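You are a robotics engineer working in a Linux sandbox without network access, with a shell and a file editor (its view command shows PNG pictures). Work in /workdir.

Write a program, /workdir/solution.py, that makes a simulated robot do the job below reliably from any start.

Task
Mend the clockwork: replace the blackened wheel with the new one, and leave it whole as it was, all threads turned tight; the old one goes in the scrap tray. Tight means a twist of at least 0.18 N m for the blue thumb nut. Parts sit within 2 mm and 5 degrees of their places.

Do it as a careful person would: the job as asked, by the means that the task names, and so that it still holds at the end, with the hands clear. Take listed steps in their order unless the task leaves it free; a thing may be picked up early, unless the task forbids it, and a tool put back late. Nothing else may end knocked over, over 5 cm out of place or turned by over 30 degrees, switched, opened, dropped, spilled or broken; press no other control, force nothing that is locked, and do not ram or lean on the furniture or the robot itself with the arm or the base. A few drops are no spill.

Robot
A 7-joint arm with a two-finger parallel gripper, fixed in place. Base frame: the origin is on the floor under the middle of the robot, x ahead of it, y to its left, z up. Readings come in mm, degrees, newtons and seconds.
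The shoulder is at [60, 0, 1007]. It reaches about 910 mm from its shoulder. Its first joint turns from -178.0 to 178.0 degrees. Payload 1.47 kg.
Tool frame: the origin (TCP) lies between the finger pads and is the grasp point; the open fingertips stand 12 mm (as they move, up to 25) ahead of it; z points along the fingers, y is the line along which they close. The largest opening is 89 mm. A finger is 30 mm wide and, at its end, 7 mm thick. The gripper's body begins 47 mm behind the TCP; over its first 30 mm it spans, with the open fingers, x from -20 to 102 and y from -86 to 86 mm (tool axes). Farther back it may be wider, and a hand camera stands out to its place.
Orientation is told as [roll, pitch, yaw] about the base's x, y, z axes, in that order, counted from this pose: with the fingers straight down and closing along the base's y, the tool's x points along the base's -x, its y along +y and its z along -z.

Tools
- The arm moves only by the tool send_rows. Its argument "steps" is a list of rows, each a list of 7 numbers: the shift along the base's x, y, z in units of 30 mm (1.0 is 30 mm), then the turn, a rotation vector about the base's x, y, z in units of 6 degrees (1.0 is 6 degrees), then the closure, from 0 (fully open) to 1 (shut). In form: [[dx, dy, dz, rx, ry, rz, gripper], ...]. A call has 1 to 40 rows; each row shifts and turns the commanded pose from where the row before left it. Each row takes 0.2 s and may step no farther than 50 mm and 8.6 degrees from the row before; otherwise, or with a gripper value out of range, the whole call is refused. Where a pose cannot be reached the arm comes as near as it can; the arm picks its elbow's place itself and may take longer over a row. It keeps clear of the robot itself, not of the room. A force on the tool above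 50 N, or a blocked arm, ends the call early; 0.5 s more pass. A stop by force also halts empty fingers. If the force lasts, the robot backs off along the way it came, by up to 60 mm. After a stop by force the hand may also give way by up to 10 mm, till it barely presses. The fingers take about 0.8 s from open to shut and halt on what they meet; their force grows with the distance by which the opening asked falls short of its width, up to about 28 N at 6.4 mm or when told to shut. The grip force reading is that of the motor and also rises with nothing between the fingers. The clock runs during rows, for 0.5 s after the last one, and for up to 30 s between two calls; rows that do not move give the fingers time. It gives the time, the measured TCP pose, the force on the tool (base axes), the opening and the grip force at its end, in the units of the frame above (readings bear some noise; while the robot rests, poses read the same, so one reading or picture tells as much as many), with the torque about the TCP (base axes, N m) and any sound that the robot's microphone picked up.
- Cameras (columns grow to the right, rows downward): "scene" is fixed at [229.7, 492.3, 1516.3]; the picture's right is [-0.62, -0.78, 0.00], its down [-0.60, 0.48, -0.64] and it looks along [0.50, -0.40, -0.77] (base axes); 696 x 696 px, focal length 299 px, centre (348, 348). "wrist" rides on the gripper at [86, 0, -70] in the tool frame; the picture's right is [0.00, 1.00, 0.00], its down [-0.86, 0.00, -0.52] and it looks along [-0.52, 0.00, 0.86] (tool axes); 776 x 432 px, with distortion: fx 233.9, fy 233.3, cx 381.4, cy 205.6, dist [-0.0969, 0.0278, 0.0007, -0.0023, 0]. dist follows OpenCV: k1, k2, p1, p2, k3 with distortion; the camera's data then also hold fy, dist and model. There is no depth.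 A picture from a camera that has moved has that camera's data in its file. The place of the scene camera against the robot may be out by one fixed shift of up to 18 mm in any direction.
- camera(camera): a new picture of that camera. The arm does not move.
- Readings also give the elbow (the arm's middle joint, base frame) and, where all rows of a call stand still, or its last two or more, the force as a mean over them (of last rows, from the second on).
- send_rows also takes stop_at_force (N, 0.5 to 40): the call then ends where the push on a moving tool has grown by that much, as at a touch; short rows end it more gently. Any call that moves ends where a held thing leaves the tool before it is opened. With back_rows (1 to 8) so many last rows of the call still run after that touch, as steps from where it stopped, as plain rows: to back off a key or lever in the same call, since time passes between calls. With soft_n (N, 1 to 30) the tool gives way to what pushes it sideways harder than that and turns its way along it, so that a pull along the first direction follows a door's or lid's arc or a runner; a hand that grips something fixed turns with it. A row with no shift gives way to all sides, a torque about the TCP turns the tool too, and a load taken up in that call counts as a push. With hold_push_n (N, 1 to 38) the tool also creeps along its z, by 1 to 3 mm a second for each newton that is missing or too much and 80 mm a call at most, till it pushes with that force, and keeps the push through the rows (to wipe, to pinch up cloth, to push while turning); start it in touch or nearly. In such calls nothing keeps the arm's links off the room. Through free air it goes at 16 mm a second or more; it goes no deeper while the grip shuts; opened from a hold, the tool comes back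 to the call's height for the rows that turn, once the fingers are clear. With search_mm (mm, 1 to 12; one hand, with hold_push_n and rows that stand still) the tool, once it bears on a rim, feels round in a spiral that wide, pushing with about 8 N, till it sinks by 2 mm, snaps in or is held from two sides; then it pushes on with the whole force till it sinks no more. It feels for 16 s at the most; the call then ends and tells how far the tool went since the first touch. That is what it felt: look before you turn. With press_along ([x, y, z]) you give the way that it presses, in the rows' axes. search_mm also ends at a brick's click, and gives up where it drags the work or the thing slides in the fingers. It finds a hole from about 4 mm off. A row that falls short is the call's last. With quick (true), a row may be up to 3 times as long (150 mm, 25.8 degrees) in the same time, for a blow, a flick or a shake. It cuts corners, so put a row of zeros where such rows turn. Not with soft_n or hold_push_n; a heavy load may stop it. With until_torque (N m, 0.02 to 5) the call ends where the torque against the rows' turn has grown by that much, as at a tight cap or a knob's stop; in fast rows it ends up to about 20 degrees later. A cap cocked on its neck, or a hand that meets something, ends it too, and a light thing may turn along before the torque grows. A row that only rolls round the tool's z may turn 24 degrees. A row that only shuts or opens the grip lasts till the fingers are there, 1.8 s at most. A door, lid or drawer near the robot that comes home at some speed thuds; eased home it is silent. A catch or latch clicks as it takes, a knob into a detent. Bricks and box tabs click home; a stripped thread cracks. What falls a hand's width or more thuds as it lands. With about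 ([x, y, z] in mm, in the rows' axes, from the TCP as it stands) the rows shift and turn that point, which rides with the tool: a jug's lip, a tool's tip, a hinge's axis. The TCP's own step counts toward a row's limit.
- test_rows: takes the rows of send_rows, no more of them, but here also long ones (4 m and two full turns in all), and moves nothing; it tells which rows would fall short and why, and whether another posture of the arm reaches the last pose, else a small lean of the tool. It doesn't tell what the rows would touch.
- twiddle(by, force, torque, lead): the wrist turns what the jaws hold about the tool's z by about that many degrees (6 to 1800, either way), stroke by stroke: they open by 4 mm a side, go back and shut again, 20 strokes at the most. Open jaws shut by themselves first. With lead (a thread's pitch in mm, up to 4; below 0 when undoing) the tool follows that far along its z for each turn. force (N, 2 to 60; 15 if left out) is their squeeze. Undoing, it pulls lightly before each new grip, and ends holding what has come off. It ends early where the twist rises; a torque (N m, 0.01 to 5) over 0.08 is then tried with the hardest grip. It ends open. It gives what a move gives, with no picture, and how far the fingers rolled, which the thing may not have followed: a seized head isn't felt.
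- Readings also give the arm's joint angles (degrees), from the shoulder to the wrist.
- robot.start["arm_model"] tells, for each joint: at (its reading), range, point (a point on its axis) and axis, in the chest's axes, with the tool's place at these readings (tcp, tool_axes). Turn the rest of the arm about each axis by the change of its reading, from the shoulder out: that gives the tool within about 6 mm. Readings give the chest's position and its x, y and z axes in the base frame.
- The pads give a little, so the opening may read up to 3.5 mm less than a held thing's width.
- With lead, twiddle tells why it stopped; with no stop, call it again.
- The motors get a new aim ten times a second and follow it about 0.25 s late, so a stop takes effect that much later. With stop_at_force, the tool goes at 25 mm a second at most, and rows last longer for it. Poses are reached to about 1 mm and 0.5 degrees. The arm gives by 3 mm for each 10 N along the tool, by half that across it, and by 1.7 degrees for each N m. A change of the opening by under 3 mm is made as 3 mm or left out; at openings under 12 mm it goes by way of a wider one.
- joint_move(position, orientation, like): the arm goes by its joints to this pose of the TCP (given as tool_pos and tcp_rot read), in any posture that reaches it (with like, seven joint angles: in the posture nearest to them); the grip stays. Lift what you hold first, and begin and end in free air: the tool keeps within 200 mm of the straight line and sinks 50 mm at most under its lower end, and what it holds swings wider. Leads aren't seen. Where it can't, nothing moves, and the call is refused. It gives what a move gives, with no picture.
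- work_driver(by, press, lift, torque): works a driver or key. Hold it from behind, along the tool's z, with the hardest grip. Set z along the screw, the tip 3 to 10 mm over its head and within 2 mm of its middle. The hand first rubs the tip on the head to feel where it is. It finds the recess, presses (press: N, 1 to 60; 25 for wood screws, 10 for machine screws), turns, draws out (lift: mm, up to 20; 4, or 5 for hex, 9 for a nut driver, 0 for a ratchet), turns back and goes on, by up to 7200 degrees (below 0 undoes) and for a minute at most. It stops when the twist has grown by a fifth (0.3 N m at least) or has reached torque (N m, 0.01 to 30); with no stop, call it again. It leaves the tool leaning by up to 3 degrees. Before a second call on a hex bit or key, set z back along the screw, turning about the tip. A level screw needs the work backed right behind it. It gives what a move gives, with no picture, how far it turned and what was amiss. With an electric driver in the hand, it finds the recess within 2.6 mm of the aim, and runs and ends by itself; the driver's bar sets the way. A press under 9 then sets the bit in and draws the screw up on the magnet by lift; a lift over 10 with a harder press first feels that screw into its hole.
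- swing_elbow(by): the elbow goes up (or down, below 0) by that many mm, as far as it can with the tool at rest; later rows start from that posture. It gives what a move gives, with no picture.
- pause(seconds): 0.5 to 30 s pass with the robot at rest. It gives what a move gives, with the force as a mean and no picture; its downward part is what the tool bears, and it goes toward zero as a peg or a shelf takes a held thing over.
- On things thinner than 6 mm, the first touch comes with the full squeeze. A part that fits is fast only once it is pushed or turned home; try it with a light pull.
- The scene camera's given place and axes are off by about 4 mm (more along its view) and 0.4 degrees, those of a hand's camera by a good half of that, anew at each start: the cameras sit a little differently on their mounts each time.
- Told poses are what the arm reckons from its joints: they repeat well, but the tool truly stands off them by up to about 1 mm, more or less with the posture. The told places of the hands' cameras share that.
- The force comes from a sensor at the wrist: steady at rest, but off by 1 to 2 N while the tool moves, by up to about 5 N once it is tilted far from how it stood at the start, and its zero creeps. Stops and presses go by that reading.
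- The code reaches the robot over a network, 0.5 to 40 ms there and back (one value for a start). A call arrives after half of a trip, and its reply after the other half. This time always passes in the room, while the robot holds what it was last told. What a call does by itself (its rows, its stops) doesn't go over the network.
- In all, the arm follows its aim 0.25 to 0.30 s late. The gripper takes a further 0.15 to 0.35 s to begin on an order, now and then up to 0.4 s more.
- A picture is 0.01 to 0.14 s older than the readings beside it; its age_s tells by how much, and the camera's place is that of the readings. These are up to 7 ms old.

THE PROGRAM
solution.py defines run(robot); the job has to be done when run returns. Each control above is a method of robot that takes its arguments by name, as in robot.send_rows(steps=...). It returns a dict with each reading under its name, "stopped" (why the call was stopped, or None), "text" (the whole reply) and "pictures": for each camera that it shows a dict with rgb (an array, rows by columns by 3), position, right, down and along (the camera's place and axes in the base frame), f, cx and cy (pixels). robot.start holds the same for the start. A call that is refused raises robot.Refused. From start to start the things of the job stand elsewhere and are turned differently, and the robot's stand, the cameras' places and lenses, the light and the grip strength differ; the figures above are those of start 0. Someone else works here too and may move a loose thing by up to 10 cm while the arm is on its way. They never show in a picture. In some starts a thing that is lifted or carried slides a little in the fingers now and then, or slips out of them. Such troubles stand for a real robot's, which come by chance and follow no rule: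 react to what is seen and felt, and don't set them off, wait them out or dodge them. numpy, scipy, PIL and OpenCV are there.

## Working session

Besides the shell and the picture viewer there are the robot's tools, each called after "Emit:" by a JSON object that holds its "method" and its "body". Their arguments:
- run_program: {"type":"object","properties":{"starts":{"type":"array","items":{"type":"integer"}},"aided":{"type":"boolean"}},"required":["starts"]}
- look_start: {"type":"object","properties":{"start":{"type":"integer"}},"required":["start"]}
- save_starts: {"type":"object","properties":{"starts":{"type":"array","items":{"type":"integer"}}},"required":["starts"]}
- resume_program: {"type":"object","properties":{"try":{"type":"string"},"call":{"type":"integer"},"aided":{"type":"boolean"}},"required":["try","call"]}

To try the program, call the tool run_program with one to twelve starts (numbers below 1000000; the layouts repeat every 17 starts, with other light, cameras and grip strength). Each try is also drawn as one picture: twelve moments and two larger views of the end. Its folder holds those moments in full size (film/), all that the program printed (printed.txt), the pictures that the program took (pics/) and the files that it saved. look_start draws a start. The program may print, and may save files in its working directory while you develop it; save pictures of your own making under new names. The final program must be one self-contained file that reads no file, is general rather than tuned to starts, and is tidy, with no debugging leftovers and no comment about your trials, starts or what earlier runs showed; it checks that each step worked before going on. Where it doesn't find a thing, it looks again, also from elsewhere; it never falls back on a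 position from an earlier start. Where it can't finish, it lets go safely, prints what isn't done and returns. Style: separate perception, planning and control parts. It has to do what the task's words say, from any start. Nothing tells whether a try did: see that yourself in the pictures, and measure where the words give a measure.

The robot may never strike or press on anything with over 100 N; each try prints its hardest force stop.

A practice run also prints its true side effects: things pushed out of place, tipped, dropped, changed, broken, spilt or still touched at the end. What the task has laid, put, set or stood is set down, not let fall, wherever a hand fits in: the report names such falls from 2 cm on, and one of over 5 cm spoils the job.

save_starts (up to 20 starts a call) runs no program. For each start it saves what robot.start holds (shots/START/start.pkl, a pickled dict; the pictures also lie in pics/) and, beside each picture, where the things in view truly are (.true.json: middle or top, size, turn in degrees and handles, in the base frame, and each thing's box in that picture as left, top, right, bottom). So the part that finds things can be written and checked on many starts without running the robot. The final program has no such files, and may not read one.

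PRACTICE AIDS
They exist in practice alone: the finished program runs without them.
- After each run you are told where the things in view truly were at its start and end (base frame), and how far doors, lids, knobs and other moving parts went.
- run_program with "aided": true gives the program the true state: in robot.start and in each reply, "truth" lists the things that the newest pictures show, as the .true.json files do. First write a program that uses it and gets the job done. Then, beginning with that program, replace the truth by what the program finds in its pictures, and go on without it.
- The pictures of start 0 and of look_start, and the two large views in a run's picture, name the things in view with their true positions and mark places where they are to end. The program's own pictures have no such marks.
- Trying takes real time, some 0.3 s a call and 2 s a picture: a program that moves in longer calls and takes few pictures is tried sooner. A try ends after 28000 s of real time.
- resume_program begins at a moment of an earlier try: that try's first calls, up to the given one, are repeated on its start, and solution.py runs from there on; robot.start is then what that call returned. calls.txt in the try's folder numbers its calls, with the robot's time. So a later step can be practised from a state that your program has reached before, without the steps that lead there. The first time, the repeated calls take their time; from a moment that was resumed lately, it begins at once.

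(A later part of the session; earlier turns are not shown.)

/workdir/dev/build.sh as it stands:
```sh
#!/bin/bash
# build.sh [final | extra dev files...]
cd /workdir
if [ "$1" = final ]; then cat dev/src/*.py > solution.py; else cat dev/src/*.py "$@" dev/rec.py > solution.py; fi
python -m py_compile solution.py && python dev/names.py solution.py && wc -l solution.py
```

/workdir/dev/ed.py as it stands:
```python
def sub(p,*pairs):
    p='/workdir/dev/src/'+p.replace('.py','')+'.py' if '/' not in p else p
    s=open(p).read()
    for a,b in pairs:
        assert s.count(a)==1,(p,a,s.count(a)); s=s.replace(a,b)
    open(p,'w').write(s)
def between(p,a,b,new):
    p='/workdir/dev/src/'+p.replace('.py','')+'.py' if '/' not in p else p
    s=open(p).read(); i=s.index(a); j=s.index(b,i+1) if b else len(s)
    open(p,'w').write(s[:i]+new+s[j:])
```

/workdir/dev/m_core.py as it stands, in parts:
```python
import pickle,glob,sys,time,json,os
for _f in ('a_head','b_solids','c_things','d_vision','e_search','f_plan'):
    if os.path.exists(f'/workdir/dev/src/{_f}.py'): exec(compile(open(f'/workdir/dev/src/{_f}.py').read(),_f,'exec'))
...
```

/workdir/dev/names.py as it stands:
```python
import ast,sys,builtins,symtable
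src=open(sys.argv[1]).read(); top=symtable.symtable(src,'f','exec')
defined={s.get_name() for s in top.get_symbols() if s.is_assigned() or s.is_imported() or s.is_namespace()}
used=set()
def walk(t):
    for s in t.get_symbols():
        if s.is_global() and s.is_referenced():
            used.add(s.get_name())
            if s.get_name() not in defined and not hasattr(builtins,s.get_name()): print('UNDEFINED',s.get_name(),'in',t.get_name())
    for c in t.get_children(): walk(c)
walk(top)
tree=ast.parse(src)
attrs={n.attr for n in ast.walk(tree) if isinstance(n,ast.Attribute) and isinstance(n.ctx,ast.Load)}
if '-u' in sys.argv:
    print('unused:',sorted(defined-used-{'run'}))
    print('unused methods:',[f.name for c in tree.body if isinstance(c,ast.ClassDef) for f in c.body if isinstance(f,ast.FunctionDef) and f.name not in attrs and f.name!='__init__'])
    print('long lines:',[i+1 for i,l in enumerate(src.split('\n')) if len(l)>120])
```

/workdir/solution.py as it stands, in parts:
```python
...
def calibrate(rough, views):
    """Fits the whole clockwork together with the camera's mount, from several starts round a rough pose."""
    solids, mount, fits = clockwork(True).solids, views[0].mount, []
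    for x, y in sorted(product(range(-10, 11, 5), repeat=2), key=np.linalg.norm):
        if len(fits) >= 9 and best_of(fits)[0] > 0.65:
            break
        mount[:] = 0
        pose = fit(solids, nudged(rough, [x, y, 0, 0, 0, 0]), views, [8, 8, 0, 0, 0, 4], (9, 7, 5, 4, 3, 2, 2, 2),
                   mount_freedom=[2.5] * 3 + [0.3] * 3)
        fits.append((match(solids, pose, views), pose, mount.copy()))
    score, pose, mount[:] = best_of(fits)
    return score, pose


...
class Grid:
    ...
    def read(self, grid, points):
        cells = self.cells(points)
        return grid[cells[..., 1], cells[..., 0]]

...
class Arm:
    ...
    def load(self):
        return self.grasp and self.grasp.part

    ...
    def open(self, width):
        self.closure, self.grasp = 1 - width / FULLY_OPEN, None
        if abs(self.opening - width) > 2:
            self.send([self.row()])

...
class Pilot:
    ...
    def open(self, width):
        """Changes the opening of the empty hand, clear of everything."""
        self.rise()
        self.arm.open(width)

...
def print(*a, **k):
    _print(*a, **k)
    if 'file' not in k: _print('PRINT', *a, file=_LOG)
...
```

Emit:
{"method": "run_program", "body": {"starts": [414,415,416,417,418,419], "aided": true}}

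```text
start 414: the program ran to its end; ended at 1163 s after 738 calls; force stops 0; side effects: none; picture: runs/023_start414/film.png
truly, at the start (base frame, mm): clockwork plate middle [629.0, 172.0, 817.0], turned -94.0 degrees; new wheel middle [518.0, 304.0, 795.0], turned 33.0 degrees; copper third wheel middle [599.0, 175.0, 821.0], turned -94.0 degrees; silver escape wheel middle [596.0, 143.0, 821.0], turned -94.0 degrees; brass bridge middle [599.0, 175.0, 841.0], turned -94.0 degrees; blue thumb nut middle [604.0, 246.0, 851.0], turned -94.0 degrees; blue thumb nut middle [593.0, 103.0, 851.0], turned -94.0 degrees; blackened wheel middle [601.0, 206.0, 821.0], turned -94.0 degrees; clock scrap top [375.0, 410.0, 784.0], turned -45.0 degrees; scrap tray middle [375.0, 410.0, 791.0], turned -45.0 degrees; wheel stand middle [435.0, 308.0, 791.0], turned -135.0 degrees; sponge middle [208.0, 562.0, 796.0], turned -25.0 degrees; flux remover pad middle [364.0, 576.0, 795.0], turned -45.0 degrees
truly, at the end (base frame, mm): clockwork plate middle [628.0, 172.0, 817.0], turned -94.0 degrees; new wheel middle [600.0, 206.0, 821.0], turned -6.0 degrees; copper third wheel middle [598.0, 174.0, 821.0], turned -102.0 degrees; silver escape wheel middle [596.0, 143.0, 821.0], turned -94.0 degrees; brass bridge middle [599.0, 175.0, 841.0], turned -94.0 degrees; blue thumb nut middle [603.0, 246.0, 851.0], turned 30.0 degrees; blue thumb nut middle [593.0, 102.0, 851.0], turned -92.0 degrees; blackened wheel middle [376.0, 411.0, 799.0], turned -15.0 degrees; clock scrap top [375.0, 410.0, 784.0], turned -45.0 degrees; scrap tray middle [375.0, 410.0, 791.0], turned -45.0 degrees; wheel stand middle [435.0, 308.0, 791.0], turned -135.0 degrees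; relay middle [597.0, 470.0, 790.0], turned -30.0 degrees; flux remover pad middle [364.0, 576.0, 795.0], turned -45.0 degrees; capacitor middle [647.0, 435.0, 795.0], turned -45.0 degrees; suspect relay middle [583.0, 541.0, 790.0], turned -55.0 degrees; small motor middle [668.0, 371.0, 798.0], turned -45.0 degrees
truly, parts that move: battery tester test key slides from 0 (shut) to 3 (open) mm: -0 at the start, -0 to -0 on the way, -0 at the end; parts meter test key slides from 0 (shut) to 3 (open) mm: -0 at the start, -0 to -0 on the way, -0 at the end; battery charger power switch slides from 0 (shut) to 12 (open) mm: 0 at the start, 0 to 0 on the way, 0 at the end
DEV clock shifted park second thumb nut
Setback: the clockwork has moved.
DEV tray shifted
Setback: the copper wheel slipped out of the fingers (DEV).
The first thumb nut took a twist of 0.35 N m.
DEV clock shifted install second thumb nut
Setback: the clockwork has moved.
The second thumb nut took a twist of 0.30 N m.
DEV tray shifted
The clockwork is mended, and the blackened wheel lies in the scrap tray.

start 415: the program ran to its end; ended at 1196 s after 783 calls; force stops 0; side effects: none; picture: runs/023_start415/film.png
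truly, at the start (base frame, mm): clockwork plate middle [714.0, 115.0, 817.0], turned -76.0 degrees; new wheel middle [525.0, 157.0, 795.0], turned 37.0 degrees; copper third wheel middle [684.0, 108.0, 821.0], turned -76.0 degrees; silver escape wheel middle [692.0, 77.0, 821.0], turned -76.0 degrees; brass bridge middle [684.0, 108.0, 841.0], turned -76.0 degrees; blue thumb nut middle [667.0, 178.0, 851.0], turned -76.0 degrees; blue thumb nut middle [701.0, 38.0, 851.0], turned -76.0 degrees; blackened wheel middle [677.0, 140.0, 821.0], turned -76.0 degrees; clock scrap top [445.0, 339.0, 784.0], turned -45.0 degrees; wheel stand middle [506.0, 237.0, 791.0], turned -135.0 degrees
truly, at the end (base frame, mm): clockwork plate middle [713.0, 115.0, 817.0], turned -77.0 degrees; new wheel middle [676.0, 140.0, 821.0], turned 13.0 degrees; copper third wheel middle [683.0, 108.0, 821.0], turned -76.0 degrees; silver escape wheel middle [690.0, 77.0, 821.0], turned -76.0 degrees; brass bridge middle [684.0, 109.0, 841.0], turned -77.0 degrees; blue thumb nut middle [668.0, 179.0, 851.0], turned -98.0 degrees; blue thumb nut middle [699.0, 38.0, 851.0], turned 46.0 degrees; blackened wheel middle [444.0, 341.0, 799.0], turned -30.0 degrees; clock scrap top [445.0, 340.0, 784.0], turned -45.0 degrees; wheel stand middle [506.0, 237.0, 791.0], turned -135.0 degrees; scrap tray middle [445.0, 340.0, 791.0], turned -45.0 degrees; relay middle [668.0, 400.0, 790.0], turned -30.0 degrees; capacitor middle [718.0, 364.0, 795.0], turned -45.0 degrees; small motor middle [739.0, 301.0, 798.0], turned -45.0 degrees; flux remover pad middle [435.0, 506.0, 795.0], turned -45.0 degrees; suspect relay middle [654.0, 470.0, 790.0], turned -55.0 degrees
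truly, parts that move: parts meter test key slides from 0 (shut) to 3 (open) mm: -0 at the start, -0 to -0 on the way, -0 at the end; battery tester test key slides from 0 (shut) to 3 (open) mm: -0 at the start, -0 to -0 on the way, -0 at the end; battery charger power switch slides from 0 (shut) to 12 (open) mm: 0 at the start, 0 to 0 on the way, 0 at the end; repair bench left top drawer slides from 0 (shut) to 384 (open) mm: 0 at the start, 0 to 0 on the way, 0 at the end
DEV clock shifted park silver wheel
Setback: the clockwork has moved.
DEV tray shifted
Setback: the new wheel slipped out of the fingers (DEV).
The first thumb nut took a twist of 0.32 N m.
DEV clock shifted install second thumb nut
Setback: the clockwork has moved.
The second thumb nut took a twist of 0.35 N m.
DEV tray shifted
The clockwork is mended, and the blackened wheel lies in the scrap tray.

start 416: the program ran to its end; ended at 1448 s after 910 calls; force stops 0; side effects: none; picture: runs/023_start416/film.png
truly, at the start (base frame, mm): clockwork plate middle [659.0, 127.0, 817.0], turned -38.0 degrees; new wheel middle [530.0, 213.0, 795.0], turned 104.0 degrees; copper third wheel middle [641.0, 103.0, 821.0], turned -38.0 degrees; silver escape wheel middle [666.0, 83.0, 821.0], turned -38.0 degrees; brass bridge middle [641.0, 103.0, 841.0], turned -38.0 degrees; blue thumb nut middle [584.0, 147.0, 851.0], turned -38.0 degrees; blue thumb nut middle [698.0, 59.0, 851.0], turned -38.0 degrees; blackened wheel middle [616.0, 123.0, 821.0], turned -38.0 degrees; clock scrap top [410.0, 375.0, 784.0], turned -45.0 degrees
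truly, at the end (base frame, mm): clockwork plate middle [659.0, 127.0, 817.0], turned -38.0 degrees; new wheel middle [616.0, 123.0, 821.0], turned 112.0 degrees; copper third wheel middle [641.0, 103.0, 821.0], turned 52.0 degrees; silver escape wheel middle [666.0, 84.0, 821.0], turned -38.0 degrees; brass bridge middle [641.0, 103.0, 841.0], turned -38.0 degrees; blue thumb nut middle [584.0, 148.0, 851.0], turned -46.0 degrees; blue thumb nut middle [698.0, 59.0, 851.0], turned 178.0 degrees; blackened wheel middle [409.0, 375.0, 799.0], turned -30.0 degrees; clock scrap top [410.0, 375.0, 784.0], turned -45.0 degrees; wheel stand middle [470.0, 272.0, 791.0], turned -135.0 degrees; scrap tray middle [410.0, 375.0, 791.0], turned -45.0 degrees; relay middle [633.0, 435.0, 790.0], turned -30.0 degrees; capacitor middle [682.0, 400.0, 795.0], turned -45.0 degrees; small motor middle [704.0, 336.0, 798.0], turned -45.0 degrees; suspect relay middle [619.0, 506.0, 790.0], turned -55.0 degrees; flux remover pad middle [399.0, 541.0, 795.0], turned -45.0 degrees
truly, parts that move: battery tester test key slides from 0 (shut) to 3 (open) mm: -0 at the start, -0 to -0 on the way, -0 at the end; parts meter test key slides from 0 (shut) to 3 (open) mm: -0 at the start, -0 to -0 on the way, -0 at the end; battery charger power switch slides from 0 (shut) to 12 (open) mm: 0 at the start, 0 to 0 on the way, 0 at the end; repair bench left top drawer slides from 0 (shut) to 384 (open) mm: 0 at the start, 0 to 0 on the way, 0 at the end
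DEV clock shifted park copper wheel
Setback: the clockwork has moved.
Setback: the copper wheel slipped out of the fingers.
DEV tray shifted
Setback: the bridge slipped out of the fingers (DEV).
DEV clock shifted install first thumb nut
Setback: the clockwork has moved.
The first thumb nut took a twist of 0.28 N m.
Setback: the second thumb nut slipped out of the fingers.
The second thumb nut took a twist of 0.33 N m.
DEV tray shifted
The clockwork is mended, and the blackened wheel lies in the scrap tray.

start 417: the program ran to its end; ended at 1502 s after 945 calls; force stops 0; side effects: none; picture: runs/023_start417/film.png
truly, at the start (base frame, mm): clockwork plate middle [705.0, -20.0, 817.0], turned -2.0 degrees; new wheel middle [516.0, 48.0, 796.0], turned -124.0 degrees; copper third wheel middle [704.0, -50.0, 821.0], turned -2.0 degrees; silver escape wheel middle [736.0, -52.0, 821.0], turned -2.0 degrees; brass bridge middle [704.0, -50.0, 841.0], turned -2.0 degrees; blue thumb nut middle [632.0, -48.0, 851.0], turned -2.0 degrees; blue thumb nut middle [776.0, -53.0, 851.0], turned -2.0 degrees; blackened wheel middle [672.0, -49.0, 821.0], turned -2.0 degrees; clock scrap top [442.0, 173.0, 784.0], turned -37.0 degrees
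truly, at the end (base frame, mm): clockwork plate middle [704.0, -19.0, 817.0], turned -1.0 degrees; new wheel middle [672.0, -49.0, 821.0], turned -60.0 degrees; copper third wheel middle [703.0, -49.0, 821.0], turned -15.0 degrees; silver escape wheel middle [735.0, -50.0, 821.0], turned -15.0 degrees; brass bridge middle [703.0, -50.0, 841.0], turned -1.0 degrees; blue thumb nut middle [632.0, -48.0, 851.0], turned -15.0 degrees; blue thumb nut middle [776.0, -51.0, 851.0], turned -51.0 degrees; blackened wheel middle [440.0, 174.0, 799.0], turned -39.0 degrees; clock scrap top [442.0, 173.0, 784.0], turned -37.0 degrees; wheel stand middle [506.0, 96.0, 791.0], turned -135.0 degrees; small motor middle [739.0, 159.0, 798.0], turned -45.0 degrees; capacitor middle [718.0, 223.0, 795.0], turned -45.0 degrees; relay middle [668.0, 258.0, 790.0], turned -30.0 degrees; scrap tray middle [442.0, 173.0, 791.0], turned -37.0 degrees; suspect relay middle [654.0, 329.0, 790.0], turned -55.0 degrees; parts meter test key middle [759.0, 313.0, 810.0], slid to -0.0 (shut 0.0, open 3.0)
truly, parts that move: battery tester test key slides from 0 (shut) to 3 (open) mm: -0 at the start, -0 to -0 on the way, -0 at the end; parts meter test key slides from 0 (shut) to 3 (open) mm: -0 at the start, -0 to -0 on the way, -0 at the end; battery charger power switch slides from 0 (shut) to 12 (open) mm: 0 at the start, 0 to 0 on the way, 0 at the end
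Setback: the second thumb nut slipped out of the fingers.
Setback: the bridge slipped out of the fingers.
DEV clock shifted park silver wheel
Setback: the clockwork has moved.
DEV tray shifted
DEV clock shifted install copper wheel
Setback: the clockwork has moved.
Setback: the copper wheel slipped out of the fingers (DEV).
Setback: the silver wheel slipped out of the fingers.
The first thumb nut took a twist of 0.36 N m.
The second thumb nut took a twist of 0.36 N m.
DEV tray shifted
The clockwork is mended, and the blackened wheel lies in the scrap tray.

start 418: the program ran to its end; ended at 1365 s after 820 calls; force stops 0; side effects: none; picture: runs/023_start418/film.png
truly, at the start (base frame, mm): clockwork plate middle [673.0, 119.0, 817.0], turned -24.0 degrees; new wheel middle [547.0, 296.0, 795.0], turned -35.0 degrees; copper third wheel middle [661.0, 92.0, 821.0], turned -24.0 degrees; silver escape wheel middle [690.0, 79.0, 821.0], turned -24.0 degrees; brass bridge middle [661.0, 92.0, 841.0], turned -24.0 degrees; blue thumb nut middle [595.0, 120.0, 851.0], turned -24.0 degrees; blue thumb nut middle [727.0, 63.0, 851.0], turned -24.0 degrees; blackened wheel middle [632.0, 104.0, 821.0], turned -24.0 degrees; clock scrap top [445.0, 339.0, 784.0], turned -45.0 degrees; sponge middle [279.0, 491.0, 796.0], turned -25.0 degrees; flux remover pad middle [435.0, 506.0, 795.0], turned -45.0 degrees; scrap tray middle [445.0, 339.0, 791.0], turned -45.0 degrees; solder reel middle [392.0, 619.0, 794.0], turned -45.0 degrees; wheel stand middle [506.0, 237.0, 791.0], turned -135.0 degrees; faulty circuit board middle [552.0, 580.0, 790.0], turned -45.0 degrees; silicone mat middle [552.0, 580.0, 782.0], turned -45.0 degrees
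truly, at the end (base frame, mm): clockwork plate middle [670.0, 117.0, 817.0], turned -24.0 degrees; new wheel middle [629.0, 102.0, 821.0], turned -23.0 degrees; copper third wheel middle [658.0, 89.0, 821.0], turned -24.0 degrees; silver escape wheel middle [687.0, 77.0, 821.0], turned -24.0 degrees; brass bridge middle [658.0, 89.0, 841.0], turned -23.0 degrees; blue thumb nut middle [592.0, 118.0, 851.0], turned -26.0 degrees; blue thumb nut middle [724.0, 60.0, 851.0], turned -28.0 degrees; blackened wheel middle [445.0, 340.0, 799.0], turned -30.0 degrees; clock scrap top [445.0, 339.0, 784.0], turned -45.0 degrees; wheel stand middle [506.0, 237.0, 791.0], turned -135.0 degrees; scrap tray middle [445.0, 339.0, 791.0], turned -45.0 degrees; relay middle [668.0, 400.0, 790.0], turned -30.0 degrees; capacitor middle [718.0, 364.0, 795.0], turned -45.0 degrees; small motor middle [739.0, 301.0, 798.0], turned -45.0 degrees; suspect relay middle [654.0, 470.0, 790.0], turned -55.0 degrees; flux remover pad middle [435.0, 506.0, 795.0], turned -45.0 degrees
truly, parts that move: parts meter test key slides from 0 (shut) to 3 (open) mm: -0 at the start, -0 to -0 on the way, -0 at the end; battery tester test key slides from 0 (shut) to 3 (open) mm: -0 at the start, -0 to -0 on the way, -0 at the end; repair bench left top drawer slides from 0 (shut) to 384 (open) mm: 0 at the start, 0 to 0 on the way, 0 at the end
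DEV clock shifted park bridge
Setback: the clockwork has moved.
Setback: the bridge slipped out of the fingers.
DEV tray shifted
DEV clock shifted install new wheel
Setback: the clockwork has moved.
Setback: the bridge slipped out of the fingers (DEV).
Setback: the first thumb nut slipped out of the fingers.
The first thumb nut took a twist of 0.37 N m.
The second thumb nut took a twist of 0.31 N m.
DEV tray shifted
The clockwork is mended, and the blackened wheel lies in the scrap tray.

start 419: the program ran to its end; ended at 1148 s after 735 calls; force stops 0; side effects: none; picture: runs/023_start419/film.png
truly, at the start (base frame, mm): clockwork plate middle [667.0, -21.0, 817.0], turned -21.0 degrees; new wheel middle [559.0, 146.0, 795.0], turned -145.0 degrees; copper third wheel middle [656.0, -49.0, 821.0], turned -21.0 degrees; silver escape wheel middle [686.0, -60.0, 821.0], turned -21.0 degrees; brass bridge middle [656.0, -49.0, 841.0], turned -21.0 degrees; blue thumb nut middle [589.0, -22.0, 851.0], turned -21.0 degrees; blue thumb nut middle [723.0, -75.0, 851.0], turned -21.0 degrees; blackened wheel middle [626.0, -37.0, 821.0], turned -21.0 degrees; clock scrap top [445.0, 198.0, 784.0], turned -45.0 degrees
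truly, at the end (base frame, mm): clockwork plate middle [667.0, -21.0, 817.0], turned -21.0 degrees; new wheel middle [626.0, -37.0, 821.0], turned -117.0 degrees; copper third wheel middle [656.0, -49.0, 821.0], turned -21.0 degrees; silver escape wheel middle [686.0, -61.0, 821.0], turned -21.0 degrees; brass bridge middle [656.0, -49.0, 841.0], turned -21.0 degrees; blue thumb nut middle [589.0, -22.0, 851.0], turned -30.0 degrees; blue thumb nut middle [723.0, -75.0, 851.0], turned -36.0 degrees; blackened wheel middle [445.0, 198.0, 799.0], turned -45.0 degrees; clock scrap top [445.0, 198.0, 784.0], turned -45.0 degrees; wheel stand middle [506.0, 96.0, 791.0], turned -135.0 degrees; relay middle [668.0, 258.0, 790.0], turned -30.0 degrees; capacitor middle [718.0, 223.0, 795.0], turned -45.0 degrees; scrap tray middle [445.0, 198.0, 791.0], turned -45.0 degrees; small motor middle [739.0, 159.0, 798.0], turned -45.0 degrees; suspect relay middle [654.0, 329.0, 790.0], turned -55.0 degrees; parts meter test key middle [759.0, 313.0, 810.0], slid to -0.0 (shut 0.0, open 3.0)
truly, parts that move: parts meter test key slides from 0 (shut) to 3 (open) mm: -0 at the start, -0 to -0 on the way, -0 at the end; battery tester test key slides from 0 (shut) to 3 (open) mm: -0 at the start, -0 to -0 on the way, -0 at the end; battery charger power switch slides from 0 (shut) to 12 (open) mm: 0 at the start, 0 to 0 on the way, 0 at the end; repair bench left top drawer slides from 0 (shut) to 384 (open) mm: 0 at the start, 0 to 0 on the way, 0 at the end
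DEV clock shifted park second thumb nut
Setback: the clockwork has moved.
DEV tray shifted
DEV clock shifted install copper wheel
Setback: the clockwork has moved.
Setback: the bridge slipped out of the fingers (DEV).
The first thumb nut took a twist of 0.31 N m.
The second thumb nut took a twist of 0.42 N m.
DEV tray shifted
The clockwork is mended, and the blackened wheel lies in the scrap tray.
```

```bash
cd /workdir
cat > /tmp/e1.py <<'EOF'
exec(open('/workdir/dev/ed.py').read())
sub('e_search',('from several starts round a rough pose','from several guesses round a rough pose'))
EOF
python /tmp/e1.py; dev/build.sh final; python dev/names.py solution.py -u; rm -rf dev/src_024; cp -r dev/src dev/src_024
grep -n "#" solution.py | grep -v "=====" ; grep -n -i "open(\"\|open('\|pickle\|truth\|debug\|DEV\|trial\|\.json\|import " solution.py; grep -n "print(" solution.py; python -m pyflakes solution.py 2>/dev/null
python - <<'EOF'
import pickle,glob
print({tuple(round(x) for x in pickle.load(open(f,'rb'))['chest position']) for f in glob.glob('/workdir/shots/*/start.pkl')}, len(glob.glob('/workdir/shots/*/start.pkl')))
EOF
python dev/mock.py 2 5 0.002 | tail -3; md5sum solution.py
```

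```text
1990 solution.py
unused: []
unused methods: []
long lines: []
65:# Shapes
385:# Perception
931:# Planning
1328:# Control
1512:# The job
6:from copy import copy
7:from functools import cached_property, lru_cache
8:from itertools import product
10:import cv2
11:import numpy as np
12:from scipy.spatial.transform import Rotation
1704:                print(f"Setback: {setback}.")
1953:        print(f"The {nut.name} took a twist of {max(twists):.2f} N m.")
1977:                print(f"While withdrawing: {trouble}.")
1987:        print("The clockwork is mended, and the blackened wheel lies in the scrap tray.")
1989:        print(f"Stopped: {reason}. Not done: {'; '.join(words for words, _, _ in steps)}.")
{(0, 0, 1007)} 17
The second thumb nut took a twist of 0.45 N m.
The clockwork is mended, and the blackened wheel lies in the scrap tray.
END t 766 [] True [-29, -29] [-0. -0.]
6625924aa19408abc19947e9ba319aef  solution.py
```

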